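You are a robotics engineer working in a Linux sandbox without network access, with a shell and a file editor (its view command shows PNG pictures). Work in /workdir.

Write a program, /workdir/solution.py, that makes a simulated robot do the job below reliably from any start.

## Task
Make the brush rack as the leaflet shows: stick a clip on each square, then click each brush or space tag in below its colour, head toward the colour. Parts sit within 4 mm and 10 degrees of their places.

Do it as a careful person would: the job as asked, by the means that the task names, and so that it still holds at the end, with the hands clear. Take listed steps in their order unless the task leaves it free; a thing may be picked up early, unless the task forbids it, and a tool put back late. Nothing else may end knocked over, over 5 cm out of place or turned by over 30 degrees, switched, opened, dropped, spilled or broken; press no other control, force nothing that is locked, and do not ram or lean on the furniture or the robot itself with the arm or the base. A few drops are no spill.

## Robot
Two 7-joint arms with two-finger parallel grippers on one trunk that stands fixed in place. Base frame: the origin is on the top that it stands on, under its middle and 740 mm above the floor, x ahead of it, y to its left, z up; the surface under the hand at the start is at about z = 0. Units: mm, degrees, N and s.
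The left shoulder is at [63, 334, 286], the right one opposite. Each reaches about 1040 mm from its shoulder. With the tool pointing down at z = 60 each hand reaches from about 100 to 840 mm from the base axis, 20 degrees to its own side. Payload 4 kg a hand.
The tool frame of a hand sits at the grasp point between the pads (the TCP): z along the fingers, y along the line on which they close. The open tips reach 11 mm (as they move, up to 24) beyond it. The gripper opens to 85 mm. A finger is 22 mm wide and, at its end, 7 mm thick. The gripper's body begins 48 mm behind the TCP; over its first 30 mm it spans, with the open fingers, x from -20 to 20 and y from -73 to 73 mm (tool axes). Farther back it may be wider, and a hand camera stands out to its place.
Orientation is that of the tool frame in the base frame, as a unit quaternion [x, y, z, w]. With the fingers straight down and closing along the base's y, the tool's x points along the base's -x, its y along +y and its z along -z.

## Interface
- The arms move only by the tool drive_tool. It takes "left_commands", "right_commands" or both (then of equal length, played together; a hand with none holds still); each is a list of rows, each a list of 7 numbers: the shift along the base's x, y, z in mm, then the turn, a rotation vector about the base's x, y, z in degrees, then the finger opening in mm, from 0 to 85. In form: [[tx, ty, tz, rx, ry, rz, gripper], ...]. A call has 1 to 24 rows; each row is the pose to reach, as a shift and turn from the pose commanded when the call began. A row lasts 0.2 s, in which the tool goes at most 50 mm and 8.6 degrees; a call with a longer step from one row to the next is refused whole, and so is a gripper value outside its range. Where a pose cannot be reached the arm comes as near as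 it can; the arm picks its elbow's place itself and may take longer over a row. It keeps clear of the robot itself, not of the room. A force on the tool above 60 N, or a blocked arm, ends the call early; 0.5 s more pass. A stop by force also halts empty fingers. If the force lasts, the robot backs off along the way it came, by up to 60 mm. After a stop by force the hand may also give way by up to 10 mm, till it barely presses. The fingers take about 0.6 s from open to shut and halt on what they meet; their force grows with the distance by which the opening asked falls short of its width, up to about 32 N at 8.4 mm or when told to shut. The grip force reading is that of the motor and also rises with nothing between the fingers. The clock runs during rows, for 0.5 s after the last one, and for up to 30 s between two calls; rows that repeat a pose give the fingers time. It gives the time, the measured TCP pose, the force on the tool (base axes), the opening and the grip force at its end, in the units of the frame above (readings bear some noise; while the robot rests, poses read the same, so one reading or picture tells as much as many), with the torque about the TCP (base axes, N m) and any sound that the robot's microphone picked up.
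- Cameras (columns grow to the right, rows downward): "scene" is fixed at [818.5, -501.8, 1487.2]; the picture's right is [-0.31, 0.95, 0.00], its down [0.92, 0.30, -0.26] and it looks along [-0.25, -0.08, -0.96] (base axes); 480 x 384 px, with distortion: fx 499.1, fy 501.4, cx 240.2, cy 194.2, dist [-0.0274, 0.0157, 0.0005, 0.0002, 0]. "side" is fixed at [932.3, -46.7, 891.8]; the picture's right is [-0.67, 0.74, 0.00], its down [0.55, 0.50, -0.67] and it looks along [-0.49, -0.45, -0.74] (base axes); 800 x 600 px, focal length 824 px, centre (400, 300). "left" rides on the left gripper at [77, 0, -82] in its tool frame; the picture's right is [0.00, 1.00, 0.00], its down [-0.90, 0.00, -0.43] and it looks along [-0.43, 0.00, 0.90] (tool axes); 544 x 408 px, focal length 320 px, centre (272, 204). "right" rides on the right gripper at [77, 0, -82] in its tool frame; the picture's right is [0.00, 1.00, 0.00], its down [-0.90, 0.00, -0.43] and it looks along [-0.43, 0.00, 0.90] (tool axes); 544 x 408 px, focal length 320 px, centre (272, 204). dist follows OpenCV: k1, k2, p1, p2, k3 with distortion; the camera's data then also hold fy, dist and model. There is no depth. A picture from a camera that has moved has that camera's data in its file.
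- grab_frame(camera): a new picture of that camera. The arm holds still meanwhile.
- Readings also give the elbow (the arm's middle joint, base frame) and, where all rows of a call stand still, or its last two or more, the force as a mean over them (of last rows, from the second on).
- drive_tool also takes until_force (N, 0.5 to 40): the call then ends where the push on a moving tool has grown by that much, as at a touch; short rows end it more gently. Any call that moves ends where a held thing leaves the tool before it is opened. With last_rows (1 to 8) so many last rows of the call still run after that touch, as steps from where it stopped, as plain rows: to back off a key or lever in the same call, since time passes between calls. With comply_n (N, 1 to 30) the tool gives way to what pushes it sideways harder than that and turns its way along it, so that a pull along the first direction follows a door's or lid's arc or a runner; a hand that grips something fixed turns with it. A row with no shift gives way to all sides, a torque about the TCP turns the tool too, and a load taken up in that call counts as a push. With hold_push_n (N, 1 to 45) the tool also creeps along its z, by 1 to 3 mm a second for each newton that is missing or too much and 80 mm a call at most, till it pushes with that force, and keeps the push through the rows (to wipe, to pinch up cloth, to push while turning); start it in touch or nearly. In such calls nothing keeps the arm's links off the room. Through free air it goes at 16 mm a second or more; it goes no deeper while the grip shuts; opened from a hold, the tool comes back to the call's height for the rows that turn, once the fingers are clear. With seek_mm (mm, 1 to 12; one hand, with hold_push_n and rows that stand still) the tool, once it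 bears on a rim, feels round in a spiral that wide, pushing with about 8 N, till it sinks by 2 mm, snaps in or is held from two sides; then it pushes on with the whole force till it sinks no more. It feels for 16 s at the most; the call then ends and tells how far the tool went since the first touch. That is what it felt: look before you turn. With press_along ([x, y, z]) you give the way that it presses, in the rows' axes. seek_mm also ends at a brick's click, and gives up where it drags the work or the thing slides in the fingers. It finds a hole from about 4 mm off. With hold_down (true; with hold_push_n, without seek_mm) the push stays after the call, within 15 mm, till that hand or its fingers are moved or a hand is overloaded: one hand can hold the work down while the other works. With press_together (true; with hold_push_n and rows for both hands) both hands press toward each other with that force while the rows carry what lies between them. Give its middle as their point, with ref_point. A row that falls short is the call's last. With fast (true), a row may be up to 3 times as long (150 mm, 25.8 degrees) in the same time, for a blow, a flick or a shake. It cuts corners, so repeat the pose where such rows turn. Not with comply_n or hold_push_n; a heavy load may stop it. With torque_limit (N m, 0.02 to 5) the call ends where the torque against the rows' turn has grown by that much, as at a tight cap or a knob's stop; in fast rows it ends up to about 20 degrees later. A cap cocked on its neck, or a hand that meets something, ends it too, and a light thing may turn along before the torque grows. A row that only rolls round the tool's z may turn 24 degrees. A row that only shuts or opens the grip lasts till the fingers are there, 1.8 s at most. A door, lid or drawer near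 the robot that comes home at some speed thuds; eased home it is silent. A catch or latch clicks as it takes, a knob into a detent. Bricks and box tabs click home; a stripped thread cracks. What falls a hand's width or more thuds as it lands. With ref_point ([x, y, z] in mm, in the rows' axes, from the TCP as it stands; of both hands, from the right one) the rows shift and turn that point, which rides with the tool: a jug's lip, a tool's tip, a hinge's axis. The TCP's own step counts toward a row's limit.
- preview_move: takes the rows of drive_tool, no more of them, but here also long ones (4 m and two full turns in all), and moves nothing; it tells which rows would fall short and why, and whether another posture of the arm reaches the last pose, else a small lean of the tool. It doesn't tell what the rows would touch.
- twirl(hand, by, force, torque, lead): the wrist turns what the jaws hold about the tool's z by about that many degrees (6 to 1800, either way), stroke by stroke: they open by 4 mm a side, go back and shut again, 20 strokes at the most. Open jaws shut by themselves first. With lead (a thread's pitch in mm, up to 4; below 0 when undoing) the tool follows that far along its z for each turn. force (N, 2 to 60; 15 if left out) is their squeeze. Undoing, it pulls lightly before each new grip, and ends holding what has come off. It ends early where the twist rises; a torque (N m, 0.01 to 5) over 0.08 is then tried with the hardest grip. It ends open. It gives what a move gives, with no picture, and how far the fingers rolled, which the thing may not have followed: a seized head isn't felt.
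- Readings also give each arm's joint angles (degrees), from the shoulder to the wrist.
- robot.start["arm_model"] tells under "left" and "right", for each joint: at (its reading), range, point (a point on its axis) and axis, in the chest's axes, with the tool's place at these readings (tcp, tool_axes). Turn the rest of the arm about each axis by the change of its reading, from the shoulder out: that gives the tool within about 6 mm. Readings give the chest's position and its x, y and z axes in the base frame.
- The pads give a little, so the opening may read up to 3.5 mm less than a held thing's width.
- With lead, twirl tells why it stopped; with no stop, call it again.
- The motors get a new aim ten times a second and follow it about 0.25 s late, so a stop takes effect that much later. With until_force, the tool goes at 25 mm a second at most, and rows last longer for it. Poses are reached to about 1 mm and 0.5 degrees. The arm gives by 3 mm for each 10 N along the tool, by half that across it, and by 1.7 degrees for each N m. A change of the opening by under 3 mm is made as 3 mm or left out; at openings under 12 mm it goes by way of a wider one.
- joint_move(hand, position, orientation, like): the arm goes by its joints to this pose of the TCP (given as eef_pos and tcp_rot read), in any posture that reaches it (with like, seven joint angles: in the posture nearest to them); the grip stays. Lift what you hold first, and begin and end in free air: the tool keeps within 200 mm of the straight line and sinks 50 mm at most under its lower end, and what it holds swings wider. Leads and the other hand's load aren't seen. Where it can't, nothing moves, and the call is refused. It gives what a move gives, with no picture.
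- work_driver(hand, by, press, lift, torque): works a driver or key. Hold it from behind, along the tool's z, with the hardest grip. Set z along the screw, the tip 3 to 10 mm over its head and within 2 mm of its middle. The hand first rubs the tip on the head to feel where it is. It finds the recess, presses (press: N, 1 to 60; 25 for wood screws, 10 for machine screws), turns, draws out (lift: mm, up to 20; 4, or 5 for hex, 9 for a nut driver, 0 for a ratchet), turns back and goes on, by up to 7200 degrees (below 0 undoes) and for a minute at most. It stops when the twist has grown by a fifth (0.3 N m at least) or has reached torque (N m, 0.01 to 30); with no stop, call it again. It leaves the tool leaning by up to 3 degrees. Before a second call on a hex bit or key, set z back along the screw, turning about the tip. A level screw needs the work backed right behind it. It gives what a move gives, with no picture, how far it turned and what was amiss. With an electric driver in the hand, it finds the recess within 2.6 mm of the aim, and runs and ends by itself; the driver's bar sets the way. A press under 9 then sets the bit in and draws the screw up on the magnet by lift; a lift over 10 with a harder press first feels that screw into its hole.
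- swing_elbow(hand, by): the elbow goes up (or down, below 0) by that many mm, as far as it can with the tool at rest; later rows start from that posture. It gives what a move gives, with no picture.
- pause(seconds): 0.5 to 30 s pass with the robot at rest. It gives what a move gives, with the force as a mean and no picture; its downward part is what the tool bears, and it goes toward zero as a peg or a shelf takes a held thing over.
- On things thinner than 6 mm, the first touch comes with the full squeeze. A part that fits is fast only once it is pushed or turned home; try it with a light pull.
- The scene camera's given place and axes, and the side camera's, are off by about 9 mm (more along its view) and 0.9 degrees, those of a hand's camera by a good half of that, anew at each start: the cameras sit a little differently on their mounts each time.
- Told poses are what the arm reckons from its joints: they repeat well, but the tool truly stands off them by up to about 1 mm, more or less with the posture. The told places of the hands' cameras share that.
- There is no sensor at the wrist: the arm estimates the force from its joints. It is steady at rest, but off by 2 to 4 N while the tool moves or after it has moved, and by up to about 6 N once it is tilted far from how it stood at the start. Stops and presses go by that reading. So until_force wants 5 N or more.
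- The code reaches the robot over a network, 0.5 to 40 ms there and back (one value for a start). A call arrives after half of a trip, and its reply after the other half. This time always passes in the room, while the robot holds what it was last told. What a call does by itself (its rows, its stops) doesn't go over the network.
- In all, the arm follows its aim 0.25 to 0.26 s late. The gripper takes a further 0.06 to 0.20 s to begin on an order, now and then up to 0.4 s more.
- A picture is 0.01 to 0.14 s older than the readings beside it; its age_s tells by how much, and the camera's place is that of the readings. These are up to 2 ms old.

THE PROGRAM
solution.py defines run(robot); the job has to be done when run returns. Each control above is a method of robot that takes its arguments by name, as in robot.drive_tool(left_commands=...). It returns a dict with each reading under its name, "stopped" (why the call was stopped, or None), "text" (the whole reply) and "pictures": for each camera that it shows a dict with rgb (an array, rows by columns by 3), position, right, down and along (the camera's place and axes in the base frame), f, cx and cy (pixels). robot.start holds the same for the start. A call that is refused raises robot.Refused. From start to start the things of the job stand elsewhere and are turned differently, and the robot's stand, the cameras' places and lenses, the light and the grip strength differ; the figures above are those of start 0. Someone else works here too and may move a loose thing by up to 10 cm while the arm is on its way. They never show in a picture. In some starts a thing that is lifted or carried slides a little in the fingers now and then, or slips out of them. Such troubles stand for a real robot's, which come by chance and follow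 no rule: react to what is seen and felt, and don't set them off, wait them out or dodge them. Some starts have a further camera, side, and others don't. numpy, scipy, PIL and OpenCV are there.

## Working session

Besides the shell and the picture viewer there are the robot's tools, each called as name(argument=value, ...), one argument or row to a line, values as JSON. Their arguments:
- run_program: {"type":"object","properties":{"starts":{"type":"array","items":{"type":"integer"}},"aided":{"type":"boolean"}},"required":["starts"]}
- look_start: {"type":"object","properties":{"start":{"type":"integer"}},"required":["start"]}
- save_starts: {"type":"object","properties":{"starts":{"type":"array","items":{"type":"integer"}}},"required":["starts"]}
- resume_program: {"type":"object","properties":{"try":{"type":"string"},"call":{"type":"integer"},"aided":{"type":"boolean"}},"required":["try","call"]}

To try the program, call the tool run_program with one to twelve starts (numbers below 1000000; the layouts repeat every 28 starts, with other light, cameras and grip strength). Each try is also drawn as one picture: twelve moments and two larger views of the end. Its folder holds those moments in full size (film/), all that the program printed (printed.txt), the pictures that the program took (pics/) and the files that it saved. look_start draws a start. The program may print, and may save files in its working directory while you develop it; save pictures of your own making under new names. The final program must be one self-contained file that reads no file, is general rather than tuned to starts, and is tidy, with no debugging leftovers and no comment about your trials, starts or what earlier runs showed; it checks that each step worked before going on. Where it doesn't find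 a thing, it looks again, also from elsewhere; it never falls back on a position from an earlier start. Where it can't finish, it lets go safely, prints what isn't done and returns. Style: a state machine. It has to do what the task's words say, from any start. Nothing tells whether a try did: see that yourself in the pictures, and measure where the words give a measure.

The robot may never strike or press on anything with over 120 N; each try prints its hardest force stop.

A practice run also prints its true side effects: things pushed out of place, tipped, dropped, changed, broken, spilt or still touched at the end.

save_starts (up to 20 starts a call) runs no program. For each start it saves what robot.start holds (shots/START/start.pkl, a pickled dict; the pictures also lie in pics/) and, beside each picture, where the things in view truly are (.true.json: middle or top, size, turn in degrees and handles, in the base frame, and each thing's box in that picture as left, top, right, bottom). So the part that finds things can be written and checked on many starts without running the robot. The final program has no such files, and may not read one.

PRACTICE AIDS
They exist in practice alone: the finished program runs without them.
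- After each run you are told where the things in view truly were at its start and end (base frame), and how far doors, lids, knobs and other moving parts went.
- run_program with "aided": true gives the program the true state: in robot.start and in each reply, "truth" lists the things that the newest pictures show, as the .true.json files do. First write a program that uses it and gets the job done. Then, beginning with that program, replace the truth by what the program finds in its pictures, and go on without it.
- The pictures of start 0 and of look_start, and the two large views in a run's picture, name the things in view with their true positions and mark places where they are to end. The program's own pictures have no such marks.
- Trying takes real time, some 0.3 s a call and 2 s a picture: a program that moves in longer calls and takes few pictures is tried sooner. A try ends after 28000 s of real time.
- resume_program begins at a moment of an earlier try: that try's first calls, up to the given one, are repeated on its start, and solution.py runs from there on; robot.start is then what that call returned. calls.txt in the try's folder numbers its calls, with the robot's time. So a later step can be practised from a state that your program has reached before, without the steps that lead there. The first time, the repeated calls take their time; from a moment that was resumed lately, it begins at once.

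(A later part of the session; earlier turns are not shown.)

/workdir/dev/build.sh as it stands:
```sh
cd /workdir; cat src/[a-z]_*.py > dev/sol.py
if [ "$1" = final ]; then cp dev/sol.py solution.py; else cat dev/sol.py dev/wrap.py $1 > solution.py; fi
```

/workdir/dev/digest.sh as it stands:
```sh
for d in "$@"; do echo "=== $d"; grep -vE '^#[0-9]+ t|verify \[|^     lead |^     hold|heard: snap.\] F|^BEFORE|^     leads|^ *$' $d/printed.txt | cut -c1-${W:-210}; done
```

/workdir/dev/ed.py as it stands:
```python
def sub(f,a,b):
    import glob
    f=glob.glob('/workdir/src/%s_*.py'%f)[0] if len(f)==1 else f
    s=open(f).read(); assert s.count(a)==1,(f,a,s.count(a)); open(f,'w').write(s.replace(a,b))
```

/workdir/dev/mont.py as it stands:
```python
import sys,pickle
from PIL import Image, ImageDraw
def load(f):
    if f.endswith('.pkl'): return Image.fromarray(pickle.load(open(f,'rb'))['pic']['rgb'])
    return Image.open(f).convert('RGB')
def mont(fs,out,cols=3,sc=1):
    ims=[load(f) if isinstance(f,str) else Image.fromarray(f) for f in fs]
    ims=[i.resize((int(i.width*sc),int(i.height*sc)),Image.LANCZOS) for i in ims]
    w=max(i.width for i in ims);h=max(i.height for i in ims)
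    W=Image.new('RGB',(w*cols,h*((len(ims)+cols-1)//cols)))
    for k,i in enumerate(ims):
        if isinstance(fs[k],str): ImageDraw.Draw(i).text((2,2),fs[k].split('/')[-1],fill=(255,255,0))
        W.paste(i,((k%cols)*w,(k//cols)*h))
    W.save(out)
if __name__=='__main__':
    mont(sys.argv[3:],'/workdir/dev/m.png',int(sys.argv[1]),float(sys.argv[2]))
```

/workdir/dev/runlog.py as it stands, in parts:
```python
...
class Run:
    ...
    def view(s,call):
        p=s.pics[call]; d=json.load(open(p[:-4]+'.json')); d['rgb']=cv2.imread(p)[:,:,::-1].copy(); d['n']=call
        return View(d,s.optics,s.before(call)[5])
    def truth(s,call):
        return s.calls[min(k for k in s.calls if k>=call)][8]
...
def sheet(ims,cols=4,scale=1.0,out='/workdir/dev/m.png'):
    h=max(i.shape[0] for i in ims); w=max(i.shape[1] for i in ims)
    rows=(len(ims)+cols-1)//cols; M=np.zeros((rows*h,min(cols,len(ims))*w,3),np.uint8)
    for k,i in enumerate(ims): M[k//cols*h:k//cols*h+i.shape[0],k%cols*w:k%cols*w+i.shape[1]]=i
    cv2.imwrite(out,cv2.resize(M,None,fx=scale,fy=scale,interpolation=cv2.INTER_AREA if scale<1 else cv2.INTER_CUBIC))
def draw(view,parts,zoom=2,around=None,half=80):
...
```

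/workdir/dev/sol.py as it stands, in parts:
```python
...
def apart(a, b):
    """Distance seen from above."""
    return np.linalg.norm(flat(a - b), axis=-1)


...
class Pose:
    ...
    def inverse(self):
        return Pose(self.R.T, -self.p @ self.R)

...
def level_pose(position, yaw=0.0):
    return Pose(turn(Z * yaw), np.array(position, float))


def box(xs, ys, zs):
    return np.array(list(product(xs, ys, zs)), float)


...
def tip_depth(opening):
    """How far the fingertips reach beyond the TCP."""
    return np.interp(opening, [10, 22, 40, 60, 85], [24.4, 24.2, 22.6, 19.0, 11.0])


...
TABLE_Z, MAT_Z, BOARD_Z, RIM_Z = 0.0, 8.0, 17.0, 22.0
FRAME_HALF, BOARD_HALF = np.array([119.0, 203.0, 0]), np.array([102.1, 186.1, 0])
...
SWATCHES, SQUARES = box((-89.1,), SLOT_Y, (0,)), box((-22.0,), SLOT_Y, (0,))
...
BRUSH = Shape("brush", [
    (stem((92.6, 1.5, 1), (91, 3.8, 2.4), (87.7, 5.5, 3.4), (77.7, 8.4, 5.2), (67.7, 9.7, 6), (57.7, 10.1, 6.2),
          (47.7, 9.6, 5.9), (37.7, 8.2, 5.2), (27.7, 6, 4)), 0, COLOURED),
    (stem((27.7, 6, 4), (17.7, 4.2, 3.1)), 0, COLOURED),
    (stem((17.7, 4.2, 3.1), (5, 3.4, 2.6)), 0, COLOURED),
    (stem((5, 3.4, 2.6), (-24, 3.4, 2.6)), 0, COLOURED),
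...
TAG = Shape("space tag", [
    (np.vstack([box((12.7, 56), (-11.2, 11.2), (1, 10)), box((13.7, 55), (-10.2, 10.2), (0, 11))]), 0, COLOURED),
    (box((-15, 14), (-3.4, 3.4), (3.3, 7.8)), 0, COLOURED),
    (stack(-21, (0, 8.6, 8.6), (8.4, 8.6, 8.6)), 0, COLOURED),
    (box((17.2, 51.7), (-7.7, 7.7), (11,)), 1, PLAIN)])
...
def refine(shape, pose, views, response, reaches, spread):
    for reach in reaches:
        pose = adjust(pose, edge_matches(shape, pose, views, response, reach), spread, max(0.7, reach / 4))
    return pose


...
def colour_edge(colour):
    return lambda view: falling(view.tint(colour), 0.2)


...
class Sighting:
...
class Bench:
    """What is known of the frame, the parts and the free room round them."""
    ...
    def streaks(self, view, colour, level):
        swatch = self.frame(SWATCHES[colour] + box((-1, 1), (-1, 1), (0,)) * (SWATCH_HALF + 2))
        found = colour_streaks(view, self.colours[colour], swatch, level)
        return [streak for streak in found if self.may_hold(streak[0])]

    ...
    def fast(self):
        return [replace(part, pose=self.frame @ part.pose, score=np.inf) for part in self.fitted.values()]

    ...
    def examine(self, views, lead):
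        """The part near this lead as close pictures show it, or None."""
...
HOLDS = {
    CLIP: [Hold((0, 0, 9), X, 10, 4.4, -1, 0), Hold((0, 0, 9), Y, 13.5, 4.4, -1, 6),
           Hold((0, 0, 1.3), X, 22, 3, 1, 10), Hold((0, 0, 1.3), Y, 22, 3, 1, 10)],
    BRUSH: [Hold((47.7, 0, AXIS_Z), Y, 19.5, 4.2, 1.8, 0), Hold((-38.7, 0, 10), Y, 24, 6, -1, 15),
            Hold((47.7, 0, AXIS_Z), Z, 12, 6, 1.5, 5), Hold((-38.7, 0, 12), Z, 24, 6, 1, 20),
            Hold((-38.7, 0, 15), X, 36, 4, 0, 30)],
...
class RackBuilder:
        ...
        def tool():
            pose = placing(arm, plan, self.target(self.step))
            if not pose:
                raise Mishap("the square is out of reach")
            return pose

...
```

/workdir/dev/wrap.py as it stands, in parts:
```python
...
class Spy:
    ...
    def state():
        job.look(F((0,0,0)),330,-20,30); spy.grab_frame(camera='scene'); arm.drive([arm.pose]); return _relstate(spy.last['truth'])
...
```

run_program(
  starts=[10,11,12,13,15,16,17,18],
  aided=true,
)

```text
start 10: the program ran to its end; ended at 2177 s after 1143 calls; force stops 0; side effects: none; picture: runs/040_start10/film.png
truly, at the start (base frame, mm): beaded brush frame middle [330.0, -655.0, 15.0], turned 90.0 degrees; adhesive brush clip middle [487.0, -916.0, 15.0], turned 4.0 degrees; adhesive brush clip middle [519.0, -1044.0, 15.0], turned -18.0 degrees; adhesive brush clip middle [479.0, -639.0, 15.0], turned -1.0 degrees; adhesive brush clip middle [422.0, -904.0, 15.0], turned 50.0 degrees; adhesive brush clip middle [506.0, -850.0, 15.0], turned 7.0 degrees; adhesive brush clip middle [481.0, -395.0, 15.0], turned 7.0 degrees; adhesive brush clip middle [511.0, -487.0, 15.0], turned 77.0 degrees; adhesive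 brush clip middle [557.0, -628.0, 11.0], turned -18.0 degrees; ink brush middle [312.0, -286.0, 20.0], turned 87.0 degrees; space tag middle [518.0, -303.0, 14.0], turned 166.0 degrees; ink brush middle [281.0, -915.0, 20.0], turned 109.0 degrees; ink brush middle [331.0, -412.0, 20.0], turned -78.0 degrees; space tag middle [494.0, -978.0, 14.0], turned 52.0 degrees; ink brush middle [304.0, -1024.0, 20.0], turned 93.0 degrees; ink brush middle [319.0, -332.0, 20.0], turned -86.0 degrees
truly, at the end (base frame, mm): beaded brush frame middle [315.0, -660.0, 15.0], turned 94.0 degrees; adhesive brush clip middle [297.0, -729.0, 24.0], turned -86.0 degrees; adhesive brush clip middle [301.0, -774.0, 24.0], turned 94.0 degrees; adhesive brush clip middle [288.0, -596.0, 24.0], turned -86.0 degrees; adhesive brush clip middle [304.0, -819.0, 24.0], turned 94.0 degrees; adhesive brush clip middle [292.0, -640.0, 24.0], turned -85.0 degrees; adhesive brush clip middle [294.0, -685.0, 24.0], turned -86.0 degrees; adhesive brush clip middle [285.0, -550.0, 24.0], turned 94.0 degrees; adhesive brush clip middle [282.0, -506.0, 24.0], turned -86.0 degrees; ink brush middle [322.0, -818.0, 29.0], turned 93.0 degrees; space tag middle [314.0, -773.0, 23.0], turned 93.0 degrees; ink brush middle [315.0, -728.0, 29.0], turned 94.0 degrees; ink brush middle [312.0, -684.0, 29.0], turned 95.0 degrees; space tag middle [305.0, -639.0, 23.0], turned 95.0 degrees; ink brush middle [306.0, -594.0, 29.0], turned 95.0 degrees; ink brush middle [302.0, -549.0, 29.0], turned 94.0 degrees

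start 11: the program ran to its end; ended at 2076 s after 1156 calls; force stops 0; side effects: none; picture: runs/040_start11/film.png
truly, at the start (base frame, mm): beaded brush frame middle [332.0, -650.0, 15.0], turned 90.0 degrees; adhesive brush clip middle [528.0, -923.0, 15.0], turned 33.0 degrees; adhesive brush clip middle [551.0, -785.0, 13.0], turned -28.0 degrees; adhesive brush clip middle [544.0, -643.0, 15.0], turned 101.0 degrees; adhesive brush clip middle [502.0, -565.0, 15.0], turned 2.0 degrees; adhesive brush clip middle [539.0, -507.0, 15.0], turned -161.0 degrees; adhesive brush clip middle [560.0, -704.0, 7.0], turned -25.0 degrees; adhesive brush clip middle [495.0, -258.0, 15.0], turned -76.0 degrees; adhesive brush clip middle [427.0, -302.0, 15.0], turned -151.0 degrees; ink brush middle [315.0, -281.0, 20.0], turned 87.0 degrees; space tag middle [520.0, -383.0, 14.0], turned 118.0 degrees; ink brush middle [483.0, -1035.0, 20.0], turned -120.0 degrees; ink brush middle [310.0, -401.0, 20.0], turned 88.0 degrees; space tag middle [317.0, -953.0, 14.0], turned 84.0 degrees; ink brush middle [277.0, -1091.0, 16.0], turned 30.0 degrees; ink brush middle [305.0, -339.0, 20.0], turned 92.0 degrees
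truly, at the end (base frame, mm): beaded brush frame middle [333.0, -651.0, 15.0], turned 90.0 degrees; adhesive brush clip middle [311.0, -719.0, 24.0], turned -91.0 degrees; adhesive brush clip middle [311.0, -539.0, 24.0], turned -90.0 degrees; adhesive brush clip middle [311.0, -808.0, 24.0], turned 90.0 degrees; adhesive brush clip middle [311.0, -494.0, 24.0], turned -90.0 degrees; adhesive brush clip middle [311.0, -629.0, 24.0], turned 89.0 degrees; adhesive brush clip middle [311.0, -584.0, 24.0], turned -90.0 degrees; adhesive brush clip middle [311.0, -673.0, 24.0], turned -90.0 degrees; adhesive brush clip middle [311.0, -764.0, 24.0], turned 90.0 degrees; ink brush middle [329.0, -808.0, 29.0], turned 90.0 degrees; space tag middle [324.0, -764.0, 23.0], turned 90.0 degrees; ink brush middle [329.0, -720.0, 29.0], turned 87.0 degrees; ink brush middle [328.0, -673.0, 29.0], turned 90.0 degrees; space tag middle [325.0, -630.0, 23.0], turned 89.0 degrees; ink brush middle [329.0, -584.0, 29.0], turned 90.0 degrees; ink brush middle [329.0, -539.0, 29.0], turned 90.0 degrees

start 12: the program ran to its end; ended at 2057 s after 1114 calls; force stops 0; side effects: none; picture: runs/040_start12/film.png
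truly, at the start (base frame, mm): beaded brush frame middle [332.0, -650.0, 15.0], turned 90.0 degrees; adhesive brush clip middle [560.0, -730.0, 11.0], turned 138.0 degrees; adhesive brush clip middle [554.0, -806.0, 12.0], turned 109.0 degrees; adhesive brush clip middle [505.0, -798.0, 15.0], turned 137.0 degrees; adhesive brush clip middle [532.0, -430.0, 15.0], turned 27.0 degrees; adhesive brush clip middle [342.0, -887.0, 15.0], turned -129.0 degrees; adhesive brush clip middle [471.0, -415.0, 15.0], turned -116.0 degrees; adhesive brush clip middle [561.0, -476.0, 10.0], turned 121.0 degrees; adhesive brush clip middle [394.0, -365.0, 15.0], turned -13.0 degrees; ink brush middle [235.0, -262.0, 18.0], turned 111.0 degrees; space tag middle [478.0, -296.0, 14.0], turned -109.0 degrees; ink brush middle [529.0, -920.0, 20.0], turned -177.0 degrees; ink brush middle [338.0, -411.0, 20.0], turned -95.0 degrees; space tag middle [345.0, -1027.0, 14.0], turned -72.0 degrees; ink brush middle [200.0, -1038.0, 16.0], turned -14.0 degrees; ink brush middle [292.0, -338.0, 20.0], turned 92.0 degrees
truly, at the end (base frame, mm): beaded brush frame middle [332.0, -651.0, 15.0], turned 90.0 degrees; adhesive brush clip middle [310.0, -538.0, 24.0], turned 90.0 degrees; adhesive brush clip middle [310.0, -583.0, 24.0], turned 90.0 degrees; adhesive brush clip middle [310.0, -629.0, 24.0], turned 90.0 degrees; adhesive brush clip middle [310.0, -674.0, 24.0], turned -90.0 degrees; adhesive brush clip middle [310.0, -808.0, 24.0], turned -90.0 degrees; adhesive brush clip middle [310.0, -719.0, 24.0], turned 90.0 degrees; adhesive brush clip middle [310.0, -494.0, 24.0], turned -90.0 degrees; adhesive brush clip middle [313.0, -764.0, 24.0], turned -91.0 degrees; ink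 brush middle [328.0, -808.0, 29.0], turned 90.0 degrees; space tag middle [326.0, -764.0, 23.0], turned 91.0 degrees; ink brush middle [328.0, -719.0, 29.0], turned 90.0 degrees; ink brush middle [328.0, -674.0, 29.0], turned 90.0 degrees; space tag middle [323.0, -629.0, 23.0], turned 90.0 degrees; ink brush middle [327.0, -583.0, 29.0], turned 90.0 degrees; ink brush middle [328.0, -538.0, 29.0], turned 89.0 degrees

start 13: the program ran to its end; ended at 1809 s after 1039 calls; force stops 0; side effects: none; picture: runs/040_start13/film.png
truly, at the start (base frame, mm): beaded brush frame middle [332.0, -650.0, 15.0], turned 90.0 degrees; adhesive brush clip middle [440.0, -1072.0, 15.0], turned -147.0 degrees; adhesive brush clip middle [485.0, -1045.0, 15.0], turned 60.0 degrees; adhesive brush clip middle [538.0, -481.0, 15.0], turned -169.0 degrees; adhesive brush clip middle [484.0, -587.0, 15.0], turned -83.0 degrees; adhesive brush clip middle [542.0, -840.0, 15.0], turned -48.0 degrees; adhesive brush clip middle [274.0, -374.0, 15.0], turned 48.0 degrees; adhesive brush clip middle [529.0, -565.0, 15.0], turned -54.0 degrees; adhesive brush clip middle [475.0, -293.0, 15.0], turned 46.0 degrees; ink brush middle [315.0, -281.0, 20.0], turned 87.0 degrees; space tag middle [438.0, -351.0, 14.0], turned 86.0 degrees; ink brush middle [315.0, -961.0, 20.0], turned 88.0 degrees; ink brush middle [368.0, -238.0, 20.0], turned -92.0 degrees; space tag middle [507.0, -962.0, 14.0], turned 128.0 degrees; ink brush middle [323.0, -1081.0, 17.0], turned 121.0 degrees; ink brush middle [194.0, -336.0, 12.0], turned 179.0 degrees
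truly, at the end (base frame, mm): beaded brush frame middle [333.0, -651.0, 15.0], turned 90.0 degrees; adhesive brush clip middle [311.0, -763.0, 24.0], turned 90.0 degrees; adhesive brush clip middle [311.0, -719.0, 24.0], turned -90.0 degrees; adhesive brush clip middle [311.0, -674.0, 24.0], turned 91.0 degrees; adhesive brush clip middle [312.0, -494.0, 24.0], turned -90.0 degrees; adhesive brush clip middle [311.0, -628.0, 24.0], turned -90.0 degrees; adhesive brush clip middle [312.0, -809.0, 24.0], turned -90.0 degrees; adhesive brush clip middle [311.0, -539.0, 24.0], turned -89.0 degrees; adhesive brush clip middle [310.0, -583.0, 24.0], turned -89.0 degrees; ink brush middle [329.0, -809.0, 29.0], turned 90.0 degrees; space tag middle [324.0, -763.0, 23.0], turned 91.0 degrees; ink brush middle [329.0, -719.0, 29.0], turned 90.0 degrees; ink brush middle [329.0, -674.0, 29.0], turned 90.0 degrees; space tag middle [324.0, -628.0, 23.0], turned 90.0 degrees; ink brush middle [328.0, -583.0, 29.0], turned 90.0 degrees; ink brush middle [329.0, -539.0, 29.0], turned 90.0 degrees

start 15: the program ran to its end; ended at 1950 s after 1089 calls; force stops 0; side effects: none; picture: runs/040_start15/film.png
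truly, at the start (base frame, mm): beaded brush frame middle [328.0, -648.0, 15.0], turned 91.0 degrees; adhesive brush clip middle [513.0, -755.0, 15.0], turned -152.0 degrees; adhesive brush clip middle [556.0, -641.0, 10.0], turned 116.0 degrees; adhesive brush clip middle [476.0, -673.0, 15.0], turned 29.0 degrees; adhesive brush clip middle [477.0, -539.0, 15.0], turned -148.0 degrees; adhesive brush clip middle [415.0, -909.0, 15.0], turned -89.0 degrees; adhesive brush clip middle [511.0, -454.0, 15.0], turned -118.0 degrees; adhesive brush clip middle [553.0, -833.0, 12.0], turned 128.0 degrees; adhesive brush clip middle [495.0, -618.0, 15.0], turned -54.0 degrees; ink brush middle [397.0, -229.0, 19.0], turned 179.0 degrees; space tag middle [504.0, -361.0, 14.0], turned -73.0 degrees; ink brush middle [365.0, -953.0, 20.0], turned -94.0 degrees; ink brush middle [301.0, -399.0, 20.0], turned 89.0 degrees; space tag middle [517.0, -900.0, 14.0], turned -99.0 degrees; ink brush middle [332.0, -1066.0, 19.0], turned 52.0 degrees; ink brush middle [272.0, -269.0, 20.0], turned 125.0 degrees
truly, at the end (base frame, mm): beaded brush frame middle [329.0, -649.0, 15.0], turned 91.0 degrees; adhesive brush clip middle [308.0, -717.0, 24.0], turned 91.0 degrees; adhesive brush clip middle [304.0, -537.0, 24.0], turned 91.0 degrees; adhesive brush clip middle [309.0, -762.0, 24.0], turned -89.0 degrees; adhesive brush clip middle [306.0, -626.0, 24.0], turned 91.0 degrees; adhesive brush clip middle [310.0, -807.0, 24.0], turned 92.0 degrees; adhesive brush clip middle [307.0, -672.0, 24.0], turned -89.0 degrees; adhesive brush clip middle [305.0, -582.0, 24.0], turned 91.0 degrees; adhesive brush clip middle [303.0, -492.0, 24.0], turned -89.0 degrees; ink brush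 middle [328.0, -806.0, 29.0], turned 92.0 degrees; space tag middle [322.0, -761.0, 23.0], turned 93.0 degrees; ink brush middle [325.0, -717.0, 29.0], turned 91.0 degrees; ink brush middle [325.0, -672.0, 29.0], turned 90.0 degrees; space tag middle [319.0, -626.0, 23.0], turned 90.0 degrees; ink brush middle [323.0, -581.0, 29.0], turned 91.0 degrees; ink brush middle [322.0, -537.0, 29.0], turned 91.0 degrees

start 16: the program ran to its end; ended at 2005 s after 1103 calls; force stops 0; side effects: none; picture: runs/040_start16/film.png
truly, at the start (base frame, mm): beaded brush frame middle [326.0, -661.0, 15.0], turned 89.0 degrees; adhesive brush clip middle [546.0, -644.0, 13.0], turned 106.0 degrees; adhesive brush clip middle [479.0, -913.0, 15.0], turned -79.0 degrees; adhesive brush clip middle [539.0, -574.0, 15.0], turned 135.0 degrees; adhesive brush clip middle [536.0, -427.0, 15.0], turned -144.0 degrees; adhesive brush clip middle [411.0, -928.0, 15.0], turned -170.0 degrees; adhesive brush clip middle [416.0, -364.0, 15.0], turned -138.0 degrees; adhesive brush clip middle [362.0, -287.0, 15.0], turned -138.0 degrees; adhesive brush clip middle [495.0, -422.0, 15.0], turned 30.0 degrees; ink brush middle [433.0, -259.0, 20.0], turned -176.0 degrees; space tag middle [531.0, -369.0, 14.0], turned 88.0 degrees; ink brush middle [204.0, -1032.0, 19.0], turned -156.0 degrees; ink brush middle [307.0, -411.0, 20.0], turned 87.0 degrees; space tag middle [498.0, -1023.0, 14.0], turned -82.0 degrees; ink brush middle [344.0, -1082.0, 18.0], turned -128.0 degrees; ink brush middle [244.0, -302.0, 20.0], turned -64.0 degrees
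truly, at the end (base frame, mm): beaded brush frame middle [327.0, -662.0, 15.0], turned 89.0 degrees; adhesive brush clip middle [308.0, -503.0, 24.0], turned -90.0 degrees; adhesive brush clip middle [305.0, -730.0, 24.0], turned -90.0 degrees; adhesive brush clip middle [306.0, -593.0, 24.0], turned 89.0 degrees; adhesive brush clip middle [304.0, -774.0, 24.0], turned 90.0 degrees; adhesive brush clip middle [307.0, -549.0, 24.0], turned 89.0 degrees; adhesive brush clip middle [306.0, -640.0, 24.0], turned 89.0 degrees; adhesive brush clip middle [305.0, -684.0, 24.0], turned 89.0 degrees; adhesive brush clip middle [303.0, -819.0, 24.0], turned -91.0 degrees; ink brush middle [321.0, -819.0, 29.0], turned 89.0 degrees; space tag middle [318.0, -774.0, 23.0], turned 90.0 degrees; ink brush middle [323.0, -730.0, 29.0], turned 90.0 degrees; ink brush middle [323.0, -684.0, 29.0], turned 89.0 degrees; space tag middle [319.0, -640.0, 23.0], turned 90.0 degrees; ink brush middle [324.0, -594.0, 29.0], turned 89.0 degrees; ink brush middle [325.0, -549.0, 29.0], turned 89.0 degrees

start 17: the program ran to its end; ended at 2083 s after 1124 calls; force stops 0; side effects: none; picture: runs/040_start17/film.png
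truly, at the start (base frame, mm): beaded brush frame middle [336.0, -641.0, 15.0], turned 90.0 degrees; adhesive brush clip middle [498.0, -679.0, 15.0], turned 84.0 degrees; adhesive brush clip middle [531.0, -861.0, 15.0], turned -129.0 degrees; adhesive brush clip middle [505.0, -626.0, 15.0], turned 91.0 degrees; adhesive brush clip middle [544.0, -466.0, 15.0], turned -81.0 degrees; adhesive brush clip middle [481.0, -588.0, 15.0], turned 74.0 degrees; adhesive brush clip middle [486.0, -404.0, 15.0], turned 49.0 degrees; adhesive brush clip middle [556.0, -651.0, 12.0], turned -96.0 degrees; adhesive brush clip middle [431.0, -256.0, 15.0], turned -109.0 degrees; ink brush middle [320.0, -272.0, 20.0], turned 87.0 degrees; space tag middle [499.0, -244.0, 14.0], turned 38.0 degrees; ink brush middle [507.0, -989.0, 20.0], turned 132.0 degrees; ink brush middle [298.0, -407.0, 20.0], turned 92.0 degrees; space tag middle [452.0, -887.0, 14.0], turned 115.0 degrees; ink brush middle [186.0, -1059.0, 16.0], turned -49.0 degrees; ink brush middle [310.0, -331.0, 20.0], turned 92.0 degrees
truly, at the end (base frame, mm): beaded brush frame middle [336.0, -643.0, 15.0], turned 90.0 degrees; adhesive brush clip middle [314.0, -575.0, 24.0], turned 90.0 degrees; adhesive brush clip middle [313.0, -798.0, 24.0], turned -91.0 degrees; adhesive brush clip middle [314.0, -530.0, 24.0], turned -90.0 degrees; adhesive brush clip middle [313.0, -710.0, 24.0], turned -91.0 degrees; adhesive brush clip middle [314.0, -620.0, 24.0], turned 90.0 degrees; adhesive brush clip middle [313.0, -755.0, 24.0], turned -90.0 degrees; adhesive brush clip middle [315.0, -484.0, 24.0], turned -91.0 degrees; adhesive brush clip middle [313.0, -665.0, 24.0], turned 89.0 degrees; ink brush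 middle [330.0, -800.0, 29.0], turned 87.0 degrees; space tag middle [326.0, -755.0, 23.0], turned 89.0 degrees; ink brush middle [331.0, -710.0, 29.0], turned 90.0 degrees; ink brush middle [331.0, -665.0, 29.0], turned 89.0 degrees; space tag middle [327.0, -620.0, 23.0], turned 89.0 degrees; ink brush middle [332.0, -575.0, 29.0], turned 90.0 degrees; ink brush middle [332.0, -530.0, 29.0], turned 90.0 degrees

start 18: the program ran to its end; ended at 1670 s after 972 calls; force stops 0; side effects: none; picture: runs/040_start18/film.png
truly, at the start (base frame, mm): beaded brush frame middle [332.0, -650.0, 15.0], turned 90.0 degrees; adhesive brush clip middle [431.0, -1023.0, 15.0], turned -24.0 degrees; adhesive brush clip middle [495.0, -804.0, 15.0], turned 14.0 degrees; adhesive brush clip middle [558.0, -626.0, 7.0], turned -179.0 degrees; adhesive brush clip middle [503.0, -876.0, 15.0], turned 96.0 degrees; adhesive brush clip middle [561.0, -575.0, 11.0], turned -45.0 degrees; adhesive brush clip middle [513.0, -551.0, 15.0], turned 72.0 degrees; adhesive brush clip middle [555.0, -776.0, 11.0], turned 90.0 degrees; adhesive brush clip middle [537.0, -664.0, 15.0], turned -71.0 degrees; ink brush middle [231.0, -271.0, 20.0], turned -108.0 degrees; space tag middle [472.0, -288.0, 14.0], turned 110.0 degrees; ink brush middle [223.0, -1054.0, 20.0], turned -7.0 degrees; ink brush middle [507.0, -395.0, 19.0], turned -109.0 degrees; space tag middle [529.0, -960.0, 14.0], turned -108.0 degrees; ink brush middle [297.0, -1067.0, 18.0], turned -160.0 degrees; ink brush middle [313.0, -354.0, 20.0], turned -91.0 degrees
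truly, at the end (base frame, mm): beaded brush frame middle [332.0, -651.0, 15.0], turned 90.0 degrees; adhesive brush clip middle [310.0, -809.0, 24.0], turned -90.0 degrees; adhesive brush clip middle [310.0, -584.0, 24.0], turned -90.0 degrees; adhesive brush clip middle [310.0, -628.0, 24.0], turned -91.0 degrees; adhesive brush clip middle [311.0, -718.0, 24.0], turned 90.0 degrees; adhesive brush clip middle [310.0, -538.0, 24.0], turned -90.0 degrees; adhesive brush clip middle [311.0, -673.0, 24.0], turned 90.0 degrees; adhesive brush clip middle [310.0, -494.0, 24.0], turned 90.0 degrees; adhesive brush clip middle [310.0, -763.0, 24.0], turned -91.0 degrees; ink brush middle [328.0, -809.0, 29.0], turned 90.0 degrees; space tag middle [324.0, -763.0, 23.0], turned 90.0 degrees; ink brush middle [328.0, -718.0, 29.0], turned 89.0 degrees; ink brush middle [328.0, -673.0, 29.0], turned 90.0 degrees; space tag middle [324.0, -628.0, 23.0], turned 89.0 degrees; ink brush middle [328.0, -584.0, 29.0], turned 91.0 degrees; ink brush middle [328.0, -538.0, 29.0], turned 90.0 degrees
```

```bash
cd /workdir; W=170 sh dev/digest.sh runs/040_* | grep -vE "INJECTED|SPENT|thud|rack is complete" | head -90; grep -c INJECTED runs/040_*/printed.txt | tr '\n' ' '
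```

```text
=== runs/040_start10
     #104 SLID [-1.6  0.7  2.1] tilt 0 -> 8 w 9.9
     #107 ["stopped in row 16 (right hand): the force on the tool changed by as much as was asked; the commanded pose now lies on the row's line, as far along as the tool
     #385 ["stopped in row 16 (right hand): the force on the tool changed by as much as was asked; the commanded pose now lies on the row's line, as far along as the tool
     #619 SLID [-2.7  0.5  2.1] tilt 1 -> 3 w 22.8
     #620 SLID [ 0.   0.1 -2.2] tilt 3 -> 1 w 22.8
     #665 SLID [19.3 35.8 -2.5] tilt 0 -> 170 w 22.8
     #683 SLID [-32.5 -29.7  39.7] tilt 173 -> 0 w 0.0
     #683 ['stopped (right hand): the held thing left the tool; the commanded pose is now the measured one'] F [0.9, 1.2, -1.0] w 0.0 [397.1, -831.2, 89.9]
set_aside, the brush or tag of square 6: the part slipped out of the fingers
     #816 ["stopped in row 16 (right hand): the force on the tool changed by as much as was asked; the commanded pose now lies on the row's line, as far along as the tool
     #830 ['stopped (right hand): the held thing left the tool; the commanded pose is now the measured one'] F [-0.2, -0.1, -2.0] w 0.0 [376.9, -865.0, 102.1]
place, the brush or tag of square 8: the part slipped out of the fingers
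     #902 SLID [ 0.1 -0.6  2.5] tilt 0 -> 2 w 21.9
     #982 SLID [-2.2  4.1 26.1] tilt 170 -> 180 w 7.5
     #982 ['stopped in row 11 (right hand): the held thing left the tool; the commanded pose is now the measured one'] F [0.1, -1.4, 1.5] w 7.5 [421.3, -392.4, 47.1]
grasp, the brush or tag of square 5: the part isn't where it was
grasp, the brush or tag of square 5: the fingers didn't close on the part as they should
     #1007 ['stopped in row 3 (right hand): the held thing left the tool; the commanded pose is now the measured one'] F [1.2, -0.2, 0.0] w 0.0 [425.8, -453.9, 53.9]
     #1020 ["stopped in row 21 (right hand): the force on the tool changed by as much as was asked; the commanded pose now lies on the row's line, as far along as the too
grasp, the brush or tag of square 5: the fingers met something on their way down
grasp, the brush or tag of square 5: the fingers didn't close on the part as they should
     #1034 ['stopped in row 3 (right hand): the held thing left the tool; the commanded pose is now the measured one'] F [-0.4, 0.3, -2.0] w 0.0 [418.1, -452.3, 53.6]
SUMMARY calls 1139 sim 2174 s real 2231 s mishaps 11 fitted 16
AUDIT before n=15 bad=[]
=== runs/040_start11
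     #482 SLID [-0.2  0.1  0.4] tilt 119 -> 76 w 22.0
     #500 SLID [0.3 0.5 2.6] tilt 0 -> 0 w 9.9
     #631 SLID [ 0.6 -1.   0. ] tilt 0 -> 6 w 18.7
     #864 SLID [11.1  0.5 53.1] tilt 0 -> 0 w 0.0
     #864 ['stopped in row 5 (right hand): the held thing left the tool; the commanded pose is now the measured one'] F [-0.6, 0.5, -2.7] w 0.0 [339.1, -389.0, 86.6]
grasp, the brush or tag of square 7: the part slipped out of the fingers
     #958 SLID [0.4 0.9 4.3] tilt 0 -> 30 w 22.0
grasp, the brush or tag of square 5: the part isn't where it was
     #1070 SLID [ 0.6 -0.4  0.3] tilt 166 -> 135 w 43.1
SUMMARY calls 1152 sim 2073 s real 2077 s mishaps 13 fitted 16
AUDIT before n=15 bad=[]
=== runs/040_start12
     #146 SLID [ -2.8 -11.3  56.7] tilt 0 -> 0 w 0.0
     #146 ['stopped (right hand): the held thing left the tool; the commanded pose is now the measured one'] F [0.2, 0.7, 0.9] w 0.0 [376.8, -607.3, 102.9]
place, the clip of square 3: the part slipped out of the fingers
     #603 SLID [0.6 3.3 1.2] tilt 172 -> 62 w 23.6
     #624 SLID [-0.7 -0.7  0.5] tilt 147 -> 85 w 25.2
SUMMARY calls 1110 sim 2054 s real 2101 s mishaps 7 fitted 16
AUDIT before n=15 bad=[]
=== runs/040_start13
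     #499 SLID [ 9.5 20.5 -6.4] tilt 0 -> 66 w 35.3
     #866 ['stopped in row 2 (right hand): the held thing left the tool; the commanded pose is now the measured one'] F [-1.2, -1.9, 2.6] w 0.0 [403.5, -557.4, 54.0]
grasp, the brush or tag of square 2: the fingers didn't close on the part as they should
grasp, the brush or tag of square 2: the fingers didn't close on the part as they should
     #882 ['stopped in row 4 (right hand): the held thing left the tool; the commanded pose is now the measured one'] F [-1.1, -1.2, 2.3] w 0.0 [396.4, -556.6, 65.6]
     #896 ['stopped in row 2 (right hand): the held thing left the tool; the commanded pose is now the measured one'] F [-0.4, -1.5, 3.6] w 0.0 [394.6, -554.3, 53.5]
grasp, the brush or tag of square 2: the fingers didn't close on the part as they should
SUMMARY calls 1035 sim 1806 s real 1851 s mishaps 9 fitted 16
AUDIT before n=15 bad=[]
=== runs/040_start15
     #758 SLID [-20.6 -37.4  -4.8] tilt 0 -> 0 w 34.8
grasp, the brush or tag of square 7: the part isn't where it was
     #880 SLID [-0.7  0.5  0.3] tilt 90 -> 60 w 34.8
     #881 SLID [-0.   0.1 -0.4] tilt 60 -> 0 w 34.8
SUMMARY calls 1085 sim 1947 s real 2004 s mishaps 9 fitted 16
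AUDIT before n=15 bad=[]
=== runs/040_start16
     #366 ["stopped in row 16 (right hand): the force on the tool changed by as much as was asked; the commanded pose now lies on the row's line, as far along as the tool
     #436 SLID [-20.6 -31.7   9.7] tilt 0 -> 90 w 34.7
grasp, the brush or tag of square 6: the fingers didn't close on the part as they should
     #583 SLID [ 2.8  0.2 -2.6] tilt 90 -> 50 w 34.7
     #736 SLID [  4.9 -15.   -7.2] tilt 0 -> 90 w 34.7
SUMMARY calls 1099 sim 2002 s real 2007 s mishaps 8 fitted 16
AUDIT before n=15 bad=[]
=== runs/040_start17
     #551 SLID [ 21.5 -11.6  -4.9] tilt 0 -> 0 w 22.9
     #714 SLID [-5.4 26.1 -4.1] tilt 0 -> 61 w 35.6
SUMMARY calls 1120 sim 2079 s real 2089 s mishaps 10 fitted 16
AUDIT before n=15 bad=[]
=== runs/040_start18
     #434 SLID [ 0.1 -0.7 -0.2] tilt 2 -> 5 w 10.4
     #437 ["stopped in row 16 (right hand): the force on the tool changed by as much as was asked; the commanded pose now lies on the row's line, as far along as the tool
     #602 SLID [0.9 0.5 0.2] tilt 12 -> 9 w 18.8
grasp, the brush or tag of square 3: the part isn't where it was
SUMMARY calls 968 sim 1667 s real 1665 s mishaps 5 fitted 16
AUDIT before n=15 bad=[]
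runs/040_start10/printed.txt:5 runs/040_start11/printed.txt:11 runs/040_start12/printed.txt:6 runs/040_start13/printed.txt:6 runs/040_start15/printed.txt:8 runs/040_start16/printed.txt:7 runs/040_start17/printed.txt:10 runs/040_start18/printed.txt:4 
```

```bash
cd /workdir/dev; cat > t27.py <<'E'
from runlog import *
import sys
n=int(sys.argv[1])
for st in sys.argv[2:]:
    R=Run(n,st); last=None; txt=open(R.dir+'/printed.txt').read(); states=[(int(m[1]),m[2]) for m in re.finditer(r'#(\d+) t\d+ (\w+ .*)',txt)]; fast={}
    for k,c in R.calls.items():
        T=c[8]; f=[t for t in T if 'frame' in t['name']]
        if not f: continue
        f=f[0]; now=np.array([*f['centre'],f['yaw'],f['tilt']]); state=[s for s in states if s[0]<k][-1]
        if last is None: last=now
        if abs(now-last).max()>1.5: print(st,k,state,'FRAME',now-last,'F',c[4]); last=now
        F=level_pose((*f['centre'][:2],17),f['yaw']-90)
        for i,t in enumerate(t for t in T if 'clip' in t['name']):
            l=F.inverse()(t['centre']); s=apart(SQUARES,l).argmin(); o=(l-SQUARES[s])
            if apart(o,0*o)<8 and (s in fast or state[1].startswith('FASTEN (%d'%s)):
                if s in fast and np.linalg.norm(o-fast[s])>2.1: print(st,k,state,'clip',s,fast[s],'->',o,'F',c[4]); fast[s]=o
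                fast.setdefault(s,o)
E
python t27.py 40 10 12 17 11 13 15 16 18 | head -40; python chain.py 40 10 b | cut -c1-200 | tail -22
```

```text
10 581 (576, 'PLACE (3, 3)') clip 3 [1.  0.5 7. ] -> [-1.  -1.5  7. ] F [1.8, 1.2, 1.6]
10 927 (907, 'FASTEN (1, 1)') clip 6 [0.  0.5 7. ] -> [-1.  -1.5  7. ] F [-2.2, 8.4, 21.6]
10 1033 (1028, 'GRASP (4, 4)') FRAME [-15.  -5.   0.   4.   0.] F [1.8, 1.1, 5.6]
12 996 (991, 'PLACE (1, 1)') clip 1 [ 0.  -1.5  7. ] -> [ 2.  -0.5  7. ] F [1.4, 0.8, 1.8]
17 1097 (1079, 'FASTEN (4, 4)') FRAME [ 0. -2.  0.  0.  0.] F [-1.6, 2.6, 21.1]
13 673 (669, 'PLACE (5, 5)') clip 5 [ 1.  -0.5  7. ] -> [-1.   0.5  7. ] F [0.0, -2.7, 3.5]
#655 b5 L(t178 0.97) (336,-845) t169/166 z41.3 s0.96 h1 l11 a-0,-1 w22.8 SET
#671 b5 L(t155 1.00) (344,-922) t174/173 z28.4 s0.99 h0 l0 a0,3 w19.2 SET !slipped out of f
#686 b5 L(t0 0.95) (370,-906) t0/0 z8.0 s0.94 h0 D w19.2 PLA FAS
#725 b6 L(t0 0.97) (277,-359) t0/0 z8.0 s0.96
#731 b6 L(t0 0.96) (278,-359) t0/0 z8.0 s0.96 h0 l15 a0,0 w19.2 SET
#747 b6 L(t0 1.00) (390,-356) t0/0 z8.0 s0.94 h0 D w19.2 PLA FAS
#787 b7 L(t95 1.01) (261,-1083) t0/0 z8.0 s0.94 h4 l10 a0,-0 w34.8 SET
#803 b7 L(t0 1.00) (350,-906) t2/0 z9.9 s0.92 h0 l0 a0,-1 w19.2 SET
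#818 b7 L(t0 1.00) (340,-916) t0/0 z8.0 s0.88 h0 D w19.2 PLA !slipped out of f
#833 b7 L(t177 0.90) (365,-894) t3/0 z10.3 s0.91 h0 l0 a-0,-3 w19.2 SET
#847 b7 L(t0 1.00) (341,-917) t1/0 z10.8 s0.91 h0 D w18.3 PLA FAS
#888 b1 L(t0 0.94) (517,-304) t0/0 z8.0 s0.98 h0 D w21.9 PLA FAS
#932 b4 L(t0 1.01) (494,-979) t0/0 z8.0 s0.95 h0 l20 a0,-0 w21.9 SET
#947 b4 L(t0 1.00) (340,-916) t0/0 z8.0 s0.94 h0 D w21.9 PLA !INJECTED drop le
#967 b4 L(t179 0.97) (327,-709) t164/170 z33.0 s0.90 h4 l55 a6,-4 w44.1 SET
#984 b4 L(t66 1.00) (405,-439) t167/180 z22.1 s0.99 h3 l45 a-0,-0 w55.2 !isn't where it w
#996 b4 L(t175 0.99) (405,-439) t156/180 z22.1 s0.98 h4 l40 a-1,-2 w0.0 !didn't close on 
#1011 b4 L(t177 0.71) (399,-437) t170/180 z21.6 s0.93 h4 l55 a4,-3 w57.6 !met something on
#1024 b4 L(t175 0.71) (398,-437) t160/180 z21.5 s0.97 h4 l35 a-1,-1 w0.0 !didn't close on 
#1038 b4 L(t177 0.70) (417,-435) t173/180 z21.0 s0.98 h3 l40 a0,0 w42.9 SET
#1057 b4 L(t92 1.00) (430,-384) t88/90 z20.0 s0.93 h3 l35 a0,0 w42.9 SET
#1075 b4 L(t8 1.00) (440,-378) t0/0 z8.0 s0.94 h0 D w21.9 PLA FAS
```

```bash
cd /workdir/dev; python chain.py 40 13 b | cut -c1-200 | grep b1; cat > t28.py <<'E'
from runlog import *
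ims=[]
for st,c,col in [(10,1024,4),(13,852,1)]:
    R=Run(40,st); b=Bench(R.home,R.colours,Pose(*R.log['leaflet']))
    ks=[k for k in R.pics if k>c][:3]; V=[R.view(k) for k in ks]; s=b.streaks(V[0],col,MAT_Z)+b.streaks(V[1],col,MAT_Z)
    p=b.examine(V[:2],Sighting(TAG,level_pose(s[0][0]-TAG.middle),1,col)); print(p.pose.tilt,p.middle,R.home.inverse()(p.middle))
    for v in V: ims.append(draw(v,[(TAG,p.pose)],2,p.middle,110))
    for k in range(ks[2],ks[2]+4):
        if k in R.calls: print(k,R.calls[k][3:6],[t for t in R.calls[k][8] if 'tag' in t['name']][int(col==4)]['centre'])
sheet(ims,3)
E
python t28.py
```

```text
#835 b1 L(t0 1.01) (439,-352) t0/0 z8.0 s1.00 h0 D w22.1 PLA !INJECTED drop le
#855 b1 L(t0 0.94) (378,-563) t0/0 z17.0 s0.92 h4 l21 a-16,0 w0.0 !didn't close on 
#871 b1 L(t0 0.67) (372,-561) t0/0 z17.0 s0.90 h4 l21 a16,0 w0.0 !didn't close on 
#886 b1 L(t0 0.66) (365,-560) t0/0 z17.0 s0.90 h4 l21 a-16,0 w0.0 !didn't close on 
#901 b1 L(t0 0.96) (353,-561) t0/0 z17.0 s0.92 h4 l15 a-0,-0 w42.9 SET
#917 b1 L(t0 1.00) (392,-399) t0/0 z8.0 s0.99 h0 D w22.1 PLA FAS
159.81500928413314 [ 398.32 -437.42   16.25] [ 68.24 217.89  -0.75]
1032 ([418.7, -452.7, 42.1], [2.2, -2.1, 1.7], 56.7) [398.0, -436.0, 14.0]
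1033 ([418.8, -450.1, 43.6], [1.8, 1.1, 5.6], 0.0) [417.0, -434.0, 13.0]
1034 ([418.1, -452.3, 53.6], [-0.4, 0.3, -2.0], 0.0) [417.0, -434.0, 14.0]
0.0 [ 377.39 -562.81   23.  ] [45.41 87.2   6.  ]
861 ([350.3, -585.9, 111.7], [0.7, 0.6, 1.5], 56.4) [377.0, -562.0, 23.0]
862 ([377.7, -565.5, 102.2], [-1.5, -1.3, 2.2], 56.4) [377.0, -562.0, 23.0]
863 ([404.5, -544.2, 85.2], [1.2, -3.1, 1.2], 56.4) [377.0, -562.0, 23.0]
```

View /workdir/dev/m.png

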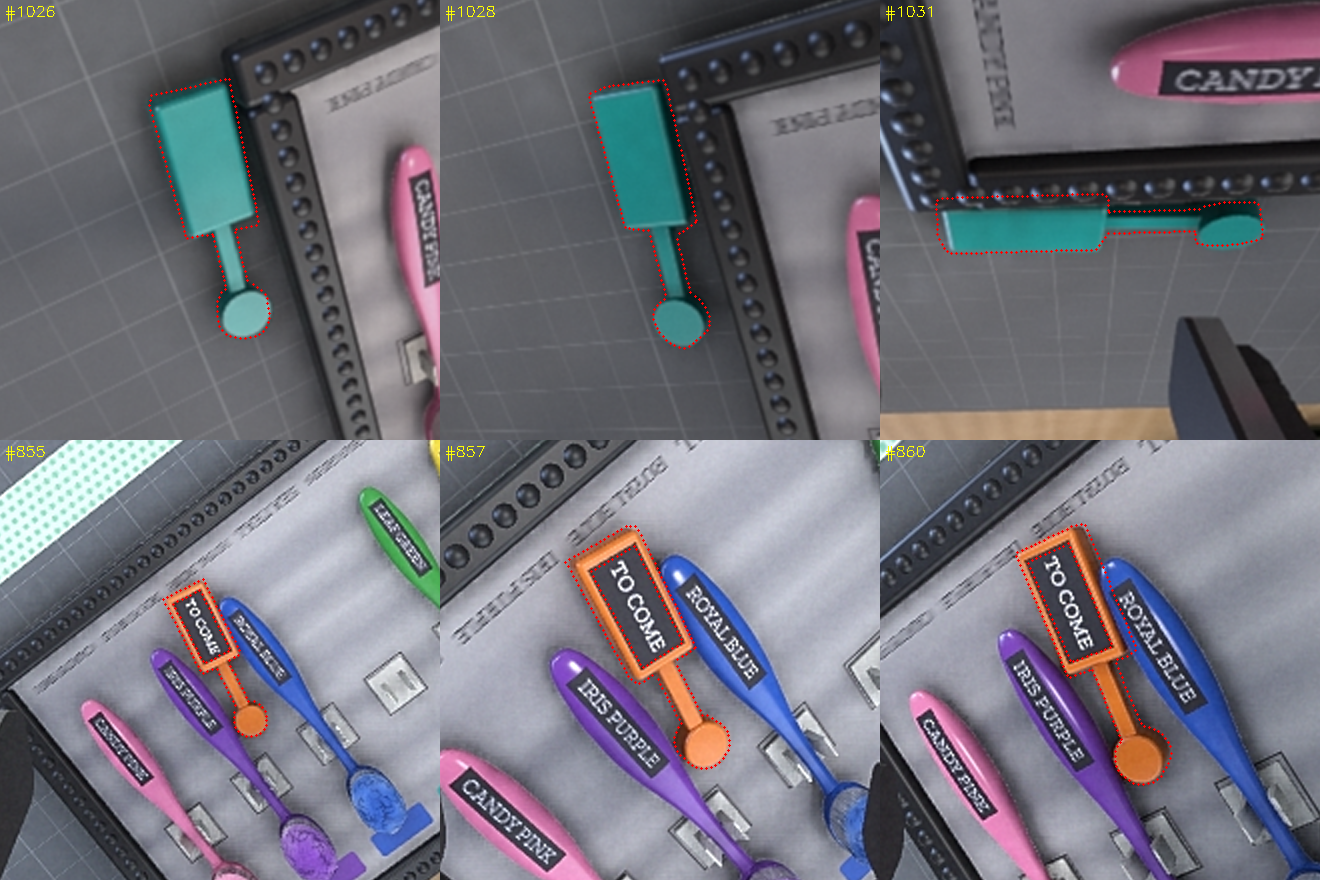

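```bash
cd /workdir/dev; python - <<'E'
from ed import sub
sub('f','cost = hold.cost + 0.8 * askew + 0.4','cost = hold.cost + askew * max(0.8, hold.width / 22) + 0.4')
sub('f','''    obstacles = around[apart(around, part.middle) < 130]
''','''    obstacles = np.vstack([around, bench.frame(RIM)])
    obstacles = obstacles[apart(obstacles, part.middle) < 130]
''')
sub('b','''ON_THE_LEVEL = (20, 20, 0, 0, 0, 10)
''','''RIM = np.vstack([box(*sides, (RIM_Z - BOARD_Z,)) for x, y, _ in (FRAME_HALF - 1, BOARD_HALF + 1)
                 for sides in (((-x, x), np.arange(-y, y, 3)), (np.arange(-x, x, 3), (-y, y)))])
ON_THE_LEVEL = (20, 20, 0, 0, 0, 10)
''')
E
sh build.sh; cat > t16.py <<'E'
from runlog import *
rows=[]
for d in sorted(glob.glob('/workdir/runs/03[67]_*')+glob.glob('/workdir/runs/040_*')):
    n,st=int(d.split('/')[-1][:3]),int(d.split('start')[-1]); R=Run(n,st); txt=open(d+'/printed.txt').read()
    for m in re.finditer(r'#(\d+) t\d+ PLACE \(\d, (\d)\)\n((?: .*\n)*)#\d+ t\d+ FASTEN.*\n +#\d+ verify \[(.*?)\] head (\S+)',txt):
        k=min(k for k in R.pics if k>int(m[1])); v=R.view(k); c=int(m[2]); shape=TAG if c in (1,4) else BRUSH; h=HOLDS[shape][0]
        if c==7: continue
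        Rm=R.frame.R; Rm=v.tool.R@np.round(v.tool.R.T@Rm)
        due=Pose(Rm,v.tool(Z*(tip_depth(h.width)-h.bite))-Rm@h.point)
        seen=refine(shape,due,[v],colour_edge(R.colours[c]),(14,8,4,3,2),(3,3,1,3,3,3)); rel=due.inverse()@seen
        t=min(R.truth(k-1),key=lambda t:np.linalg.norm(np.array(t['centre'])-due(shape.middle)))
        rows.append((n,st,k,c,(v.tool.R@X)@(Rm@X)>0,*(rel(h.point)-h.point),*(due.inverse()(t['centre'])-shape.middle-Z*6*(shape is BRUSH))[[0,2]],*map(float,m[4].split()[:2]),float(m[5])))
r=np.array(rows); print(len(r),'cols: run st k col fwd | seen x y z | true x z | verify x y head')
for fw in (0,1):
    for tag in (0,1):
        s=r[(r[:,4]==fw)&(np.isin(r[:,3],(1,4))==tag)]; print(fw,tag,len(s),'mean',s[:,5:].mean(0),'sd',s[:,5:].std(0))
print(r[(abs(r[:,5])>1.8)|(abs(r[:,8])>1.5)|(abs(r[:,10])>1.5)].round(1))
E
python t16.py
```

```text
167 cols: run st k col fwd | seen x y z | true x z | verify x y head
0 0 39 mean [-0.01  0.16 -0.32 -0.64 -0.24 -0.24  0.39 -0.13] sd [0.6  0.23 0.85 0.59 0.6  0.64 0.69 0.72]
0 1 17 mean [-0.28  0.17 -0.35 -0.25 -0.35 -0.05  0.73 -0.61] sd [0.67 0.19 0.91 0.67 0.68 0.45 0.71 0.99]
1 0 81 mean [-0.59 -0.05 -0.62 -0.07 -0.23 -0.21  0.54 -0.03] sd [0.61 0.2  0.78 0.86 0.57 0.41 0.63 0.9 ]
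1 1 30 mean [-1.11 -0.06 -1.83  0.36 -0.44 -0.15  0.33 -0.43] sd [0.71 0.2  0.82 0.79 0.65 0.39 0.62 0.65]
[[  36.    14.   443.     0.     1.    -1.7    0.1   -0.6   -1.8   -0.7   -0.9    2.5   -0.2]
 [  36.    14.   728.     1.     1.    -2.     0.    -2.6   -0.4   -0.7    0.6   -0.1    0.4]
 [  36.    14.   792.     4.     1.    -2.4    0.1   -3.    -0.4   -0.9    0.2    0.9   -0.3]
 [  36.    22.   376.     0.     0.    -0.     0.4   -1.1   -1.5    0.2    0.1    1.     0.6]
 [  36.    23.   418.     2.     0.    -1.5    0.1    0.4   -1.    -0.3   -1.6    0.4    0.2]
 [  36.    24.   789.     4.     1.    -1.6   -0.3   -3.     1.6   -1.    -0.7   -0.1   -0.7]
 [  36.     4.   558.     5.     1.    -0.9   -0.4   -0.7   -1.5    0.4   -0.3    1.1   -0.1]
 [  36.     8.   549.     3.     1.    -0.7    0.2   -0.1   -1.6   -0.7    0.4    0.4   -0.2]
 [  37.     0.   728.     4.     1.    -2.2   -0.1   -3.5    0.1   -0.2   -0.4   -0.    -0.1]
 [  37.     2.   527.     5.     1.     0.6   -0.2   -0.5    2.    -1.    -0.5   -0.4    0.3]
 [  37.     2.   571.     6.     1.     0.6   -0.1   -0.2    1.6   -0.9   -1.    -0.4    5. ]
 [  37.     2.   726.     4.     1.    -2.4   -0.1   -3.3    0.6   -0.6   -0.3   -0.    -0.8]
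 [  37.    21.   807.     4.     1.    -2.4    0.1   -3.1   -0.6   -0.4   -0.4   -0.5    0.6]
 [  37.     6.   375.     0.     0.    -0.9    0.5    1.8   -1.7    2.6    0.1    1.     0.1]
 [  37.     6.   601.     6.     1.     0.    -0.2    0.5    1.5    1.6    0.3    0.6   -0.4]
 [  37.     7.   664.     6.     1.     0.2   -0.3   -0.3    1.8    0.4   -0.5    0.5   -0.6]
 [  37.     7.   744.     1.     1.     0.1   -0.3   -0.5    1.9    0.7    0.3    1.1   -1.1]
 [  37.     7.   801.     4.     1.    -1.1   -0.4   -2.1    2.1   -0.4   -0.4    0.     0.2]
 [  37.     9.   372.     0.     1.    -2.1    0.    -1.6   -0.7    0.1    0.1    0.1    0.8]
 [  37.     9.   510.     5.     1.    -2.5    0.2   -1.7   -0.4    0.2   -0.     0.3    0.6]
 [  40.    10.   760.     6.     0.    -0.6    0.1   -1.8   -1.9   -0.3   -0.8   -0.2    0.1]
 [  40.    17.  1075.     4.     0.     1.     0.2   -1.1    1.5   -1.1    0.2    1.1   -1. ]]
```

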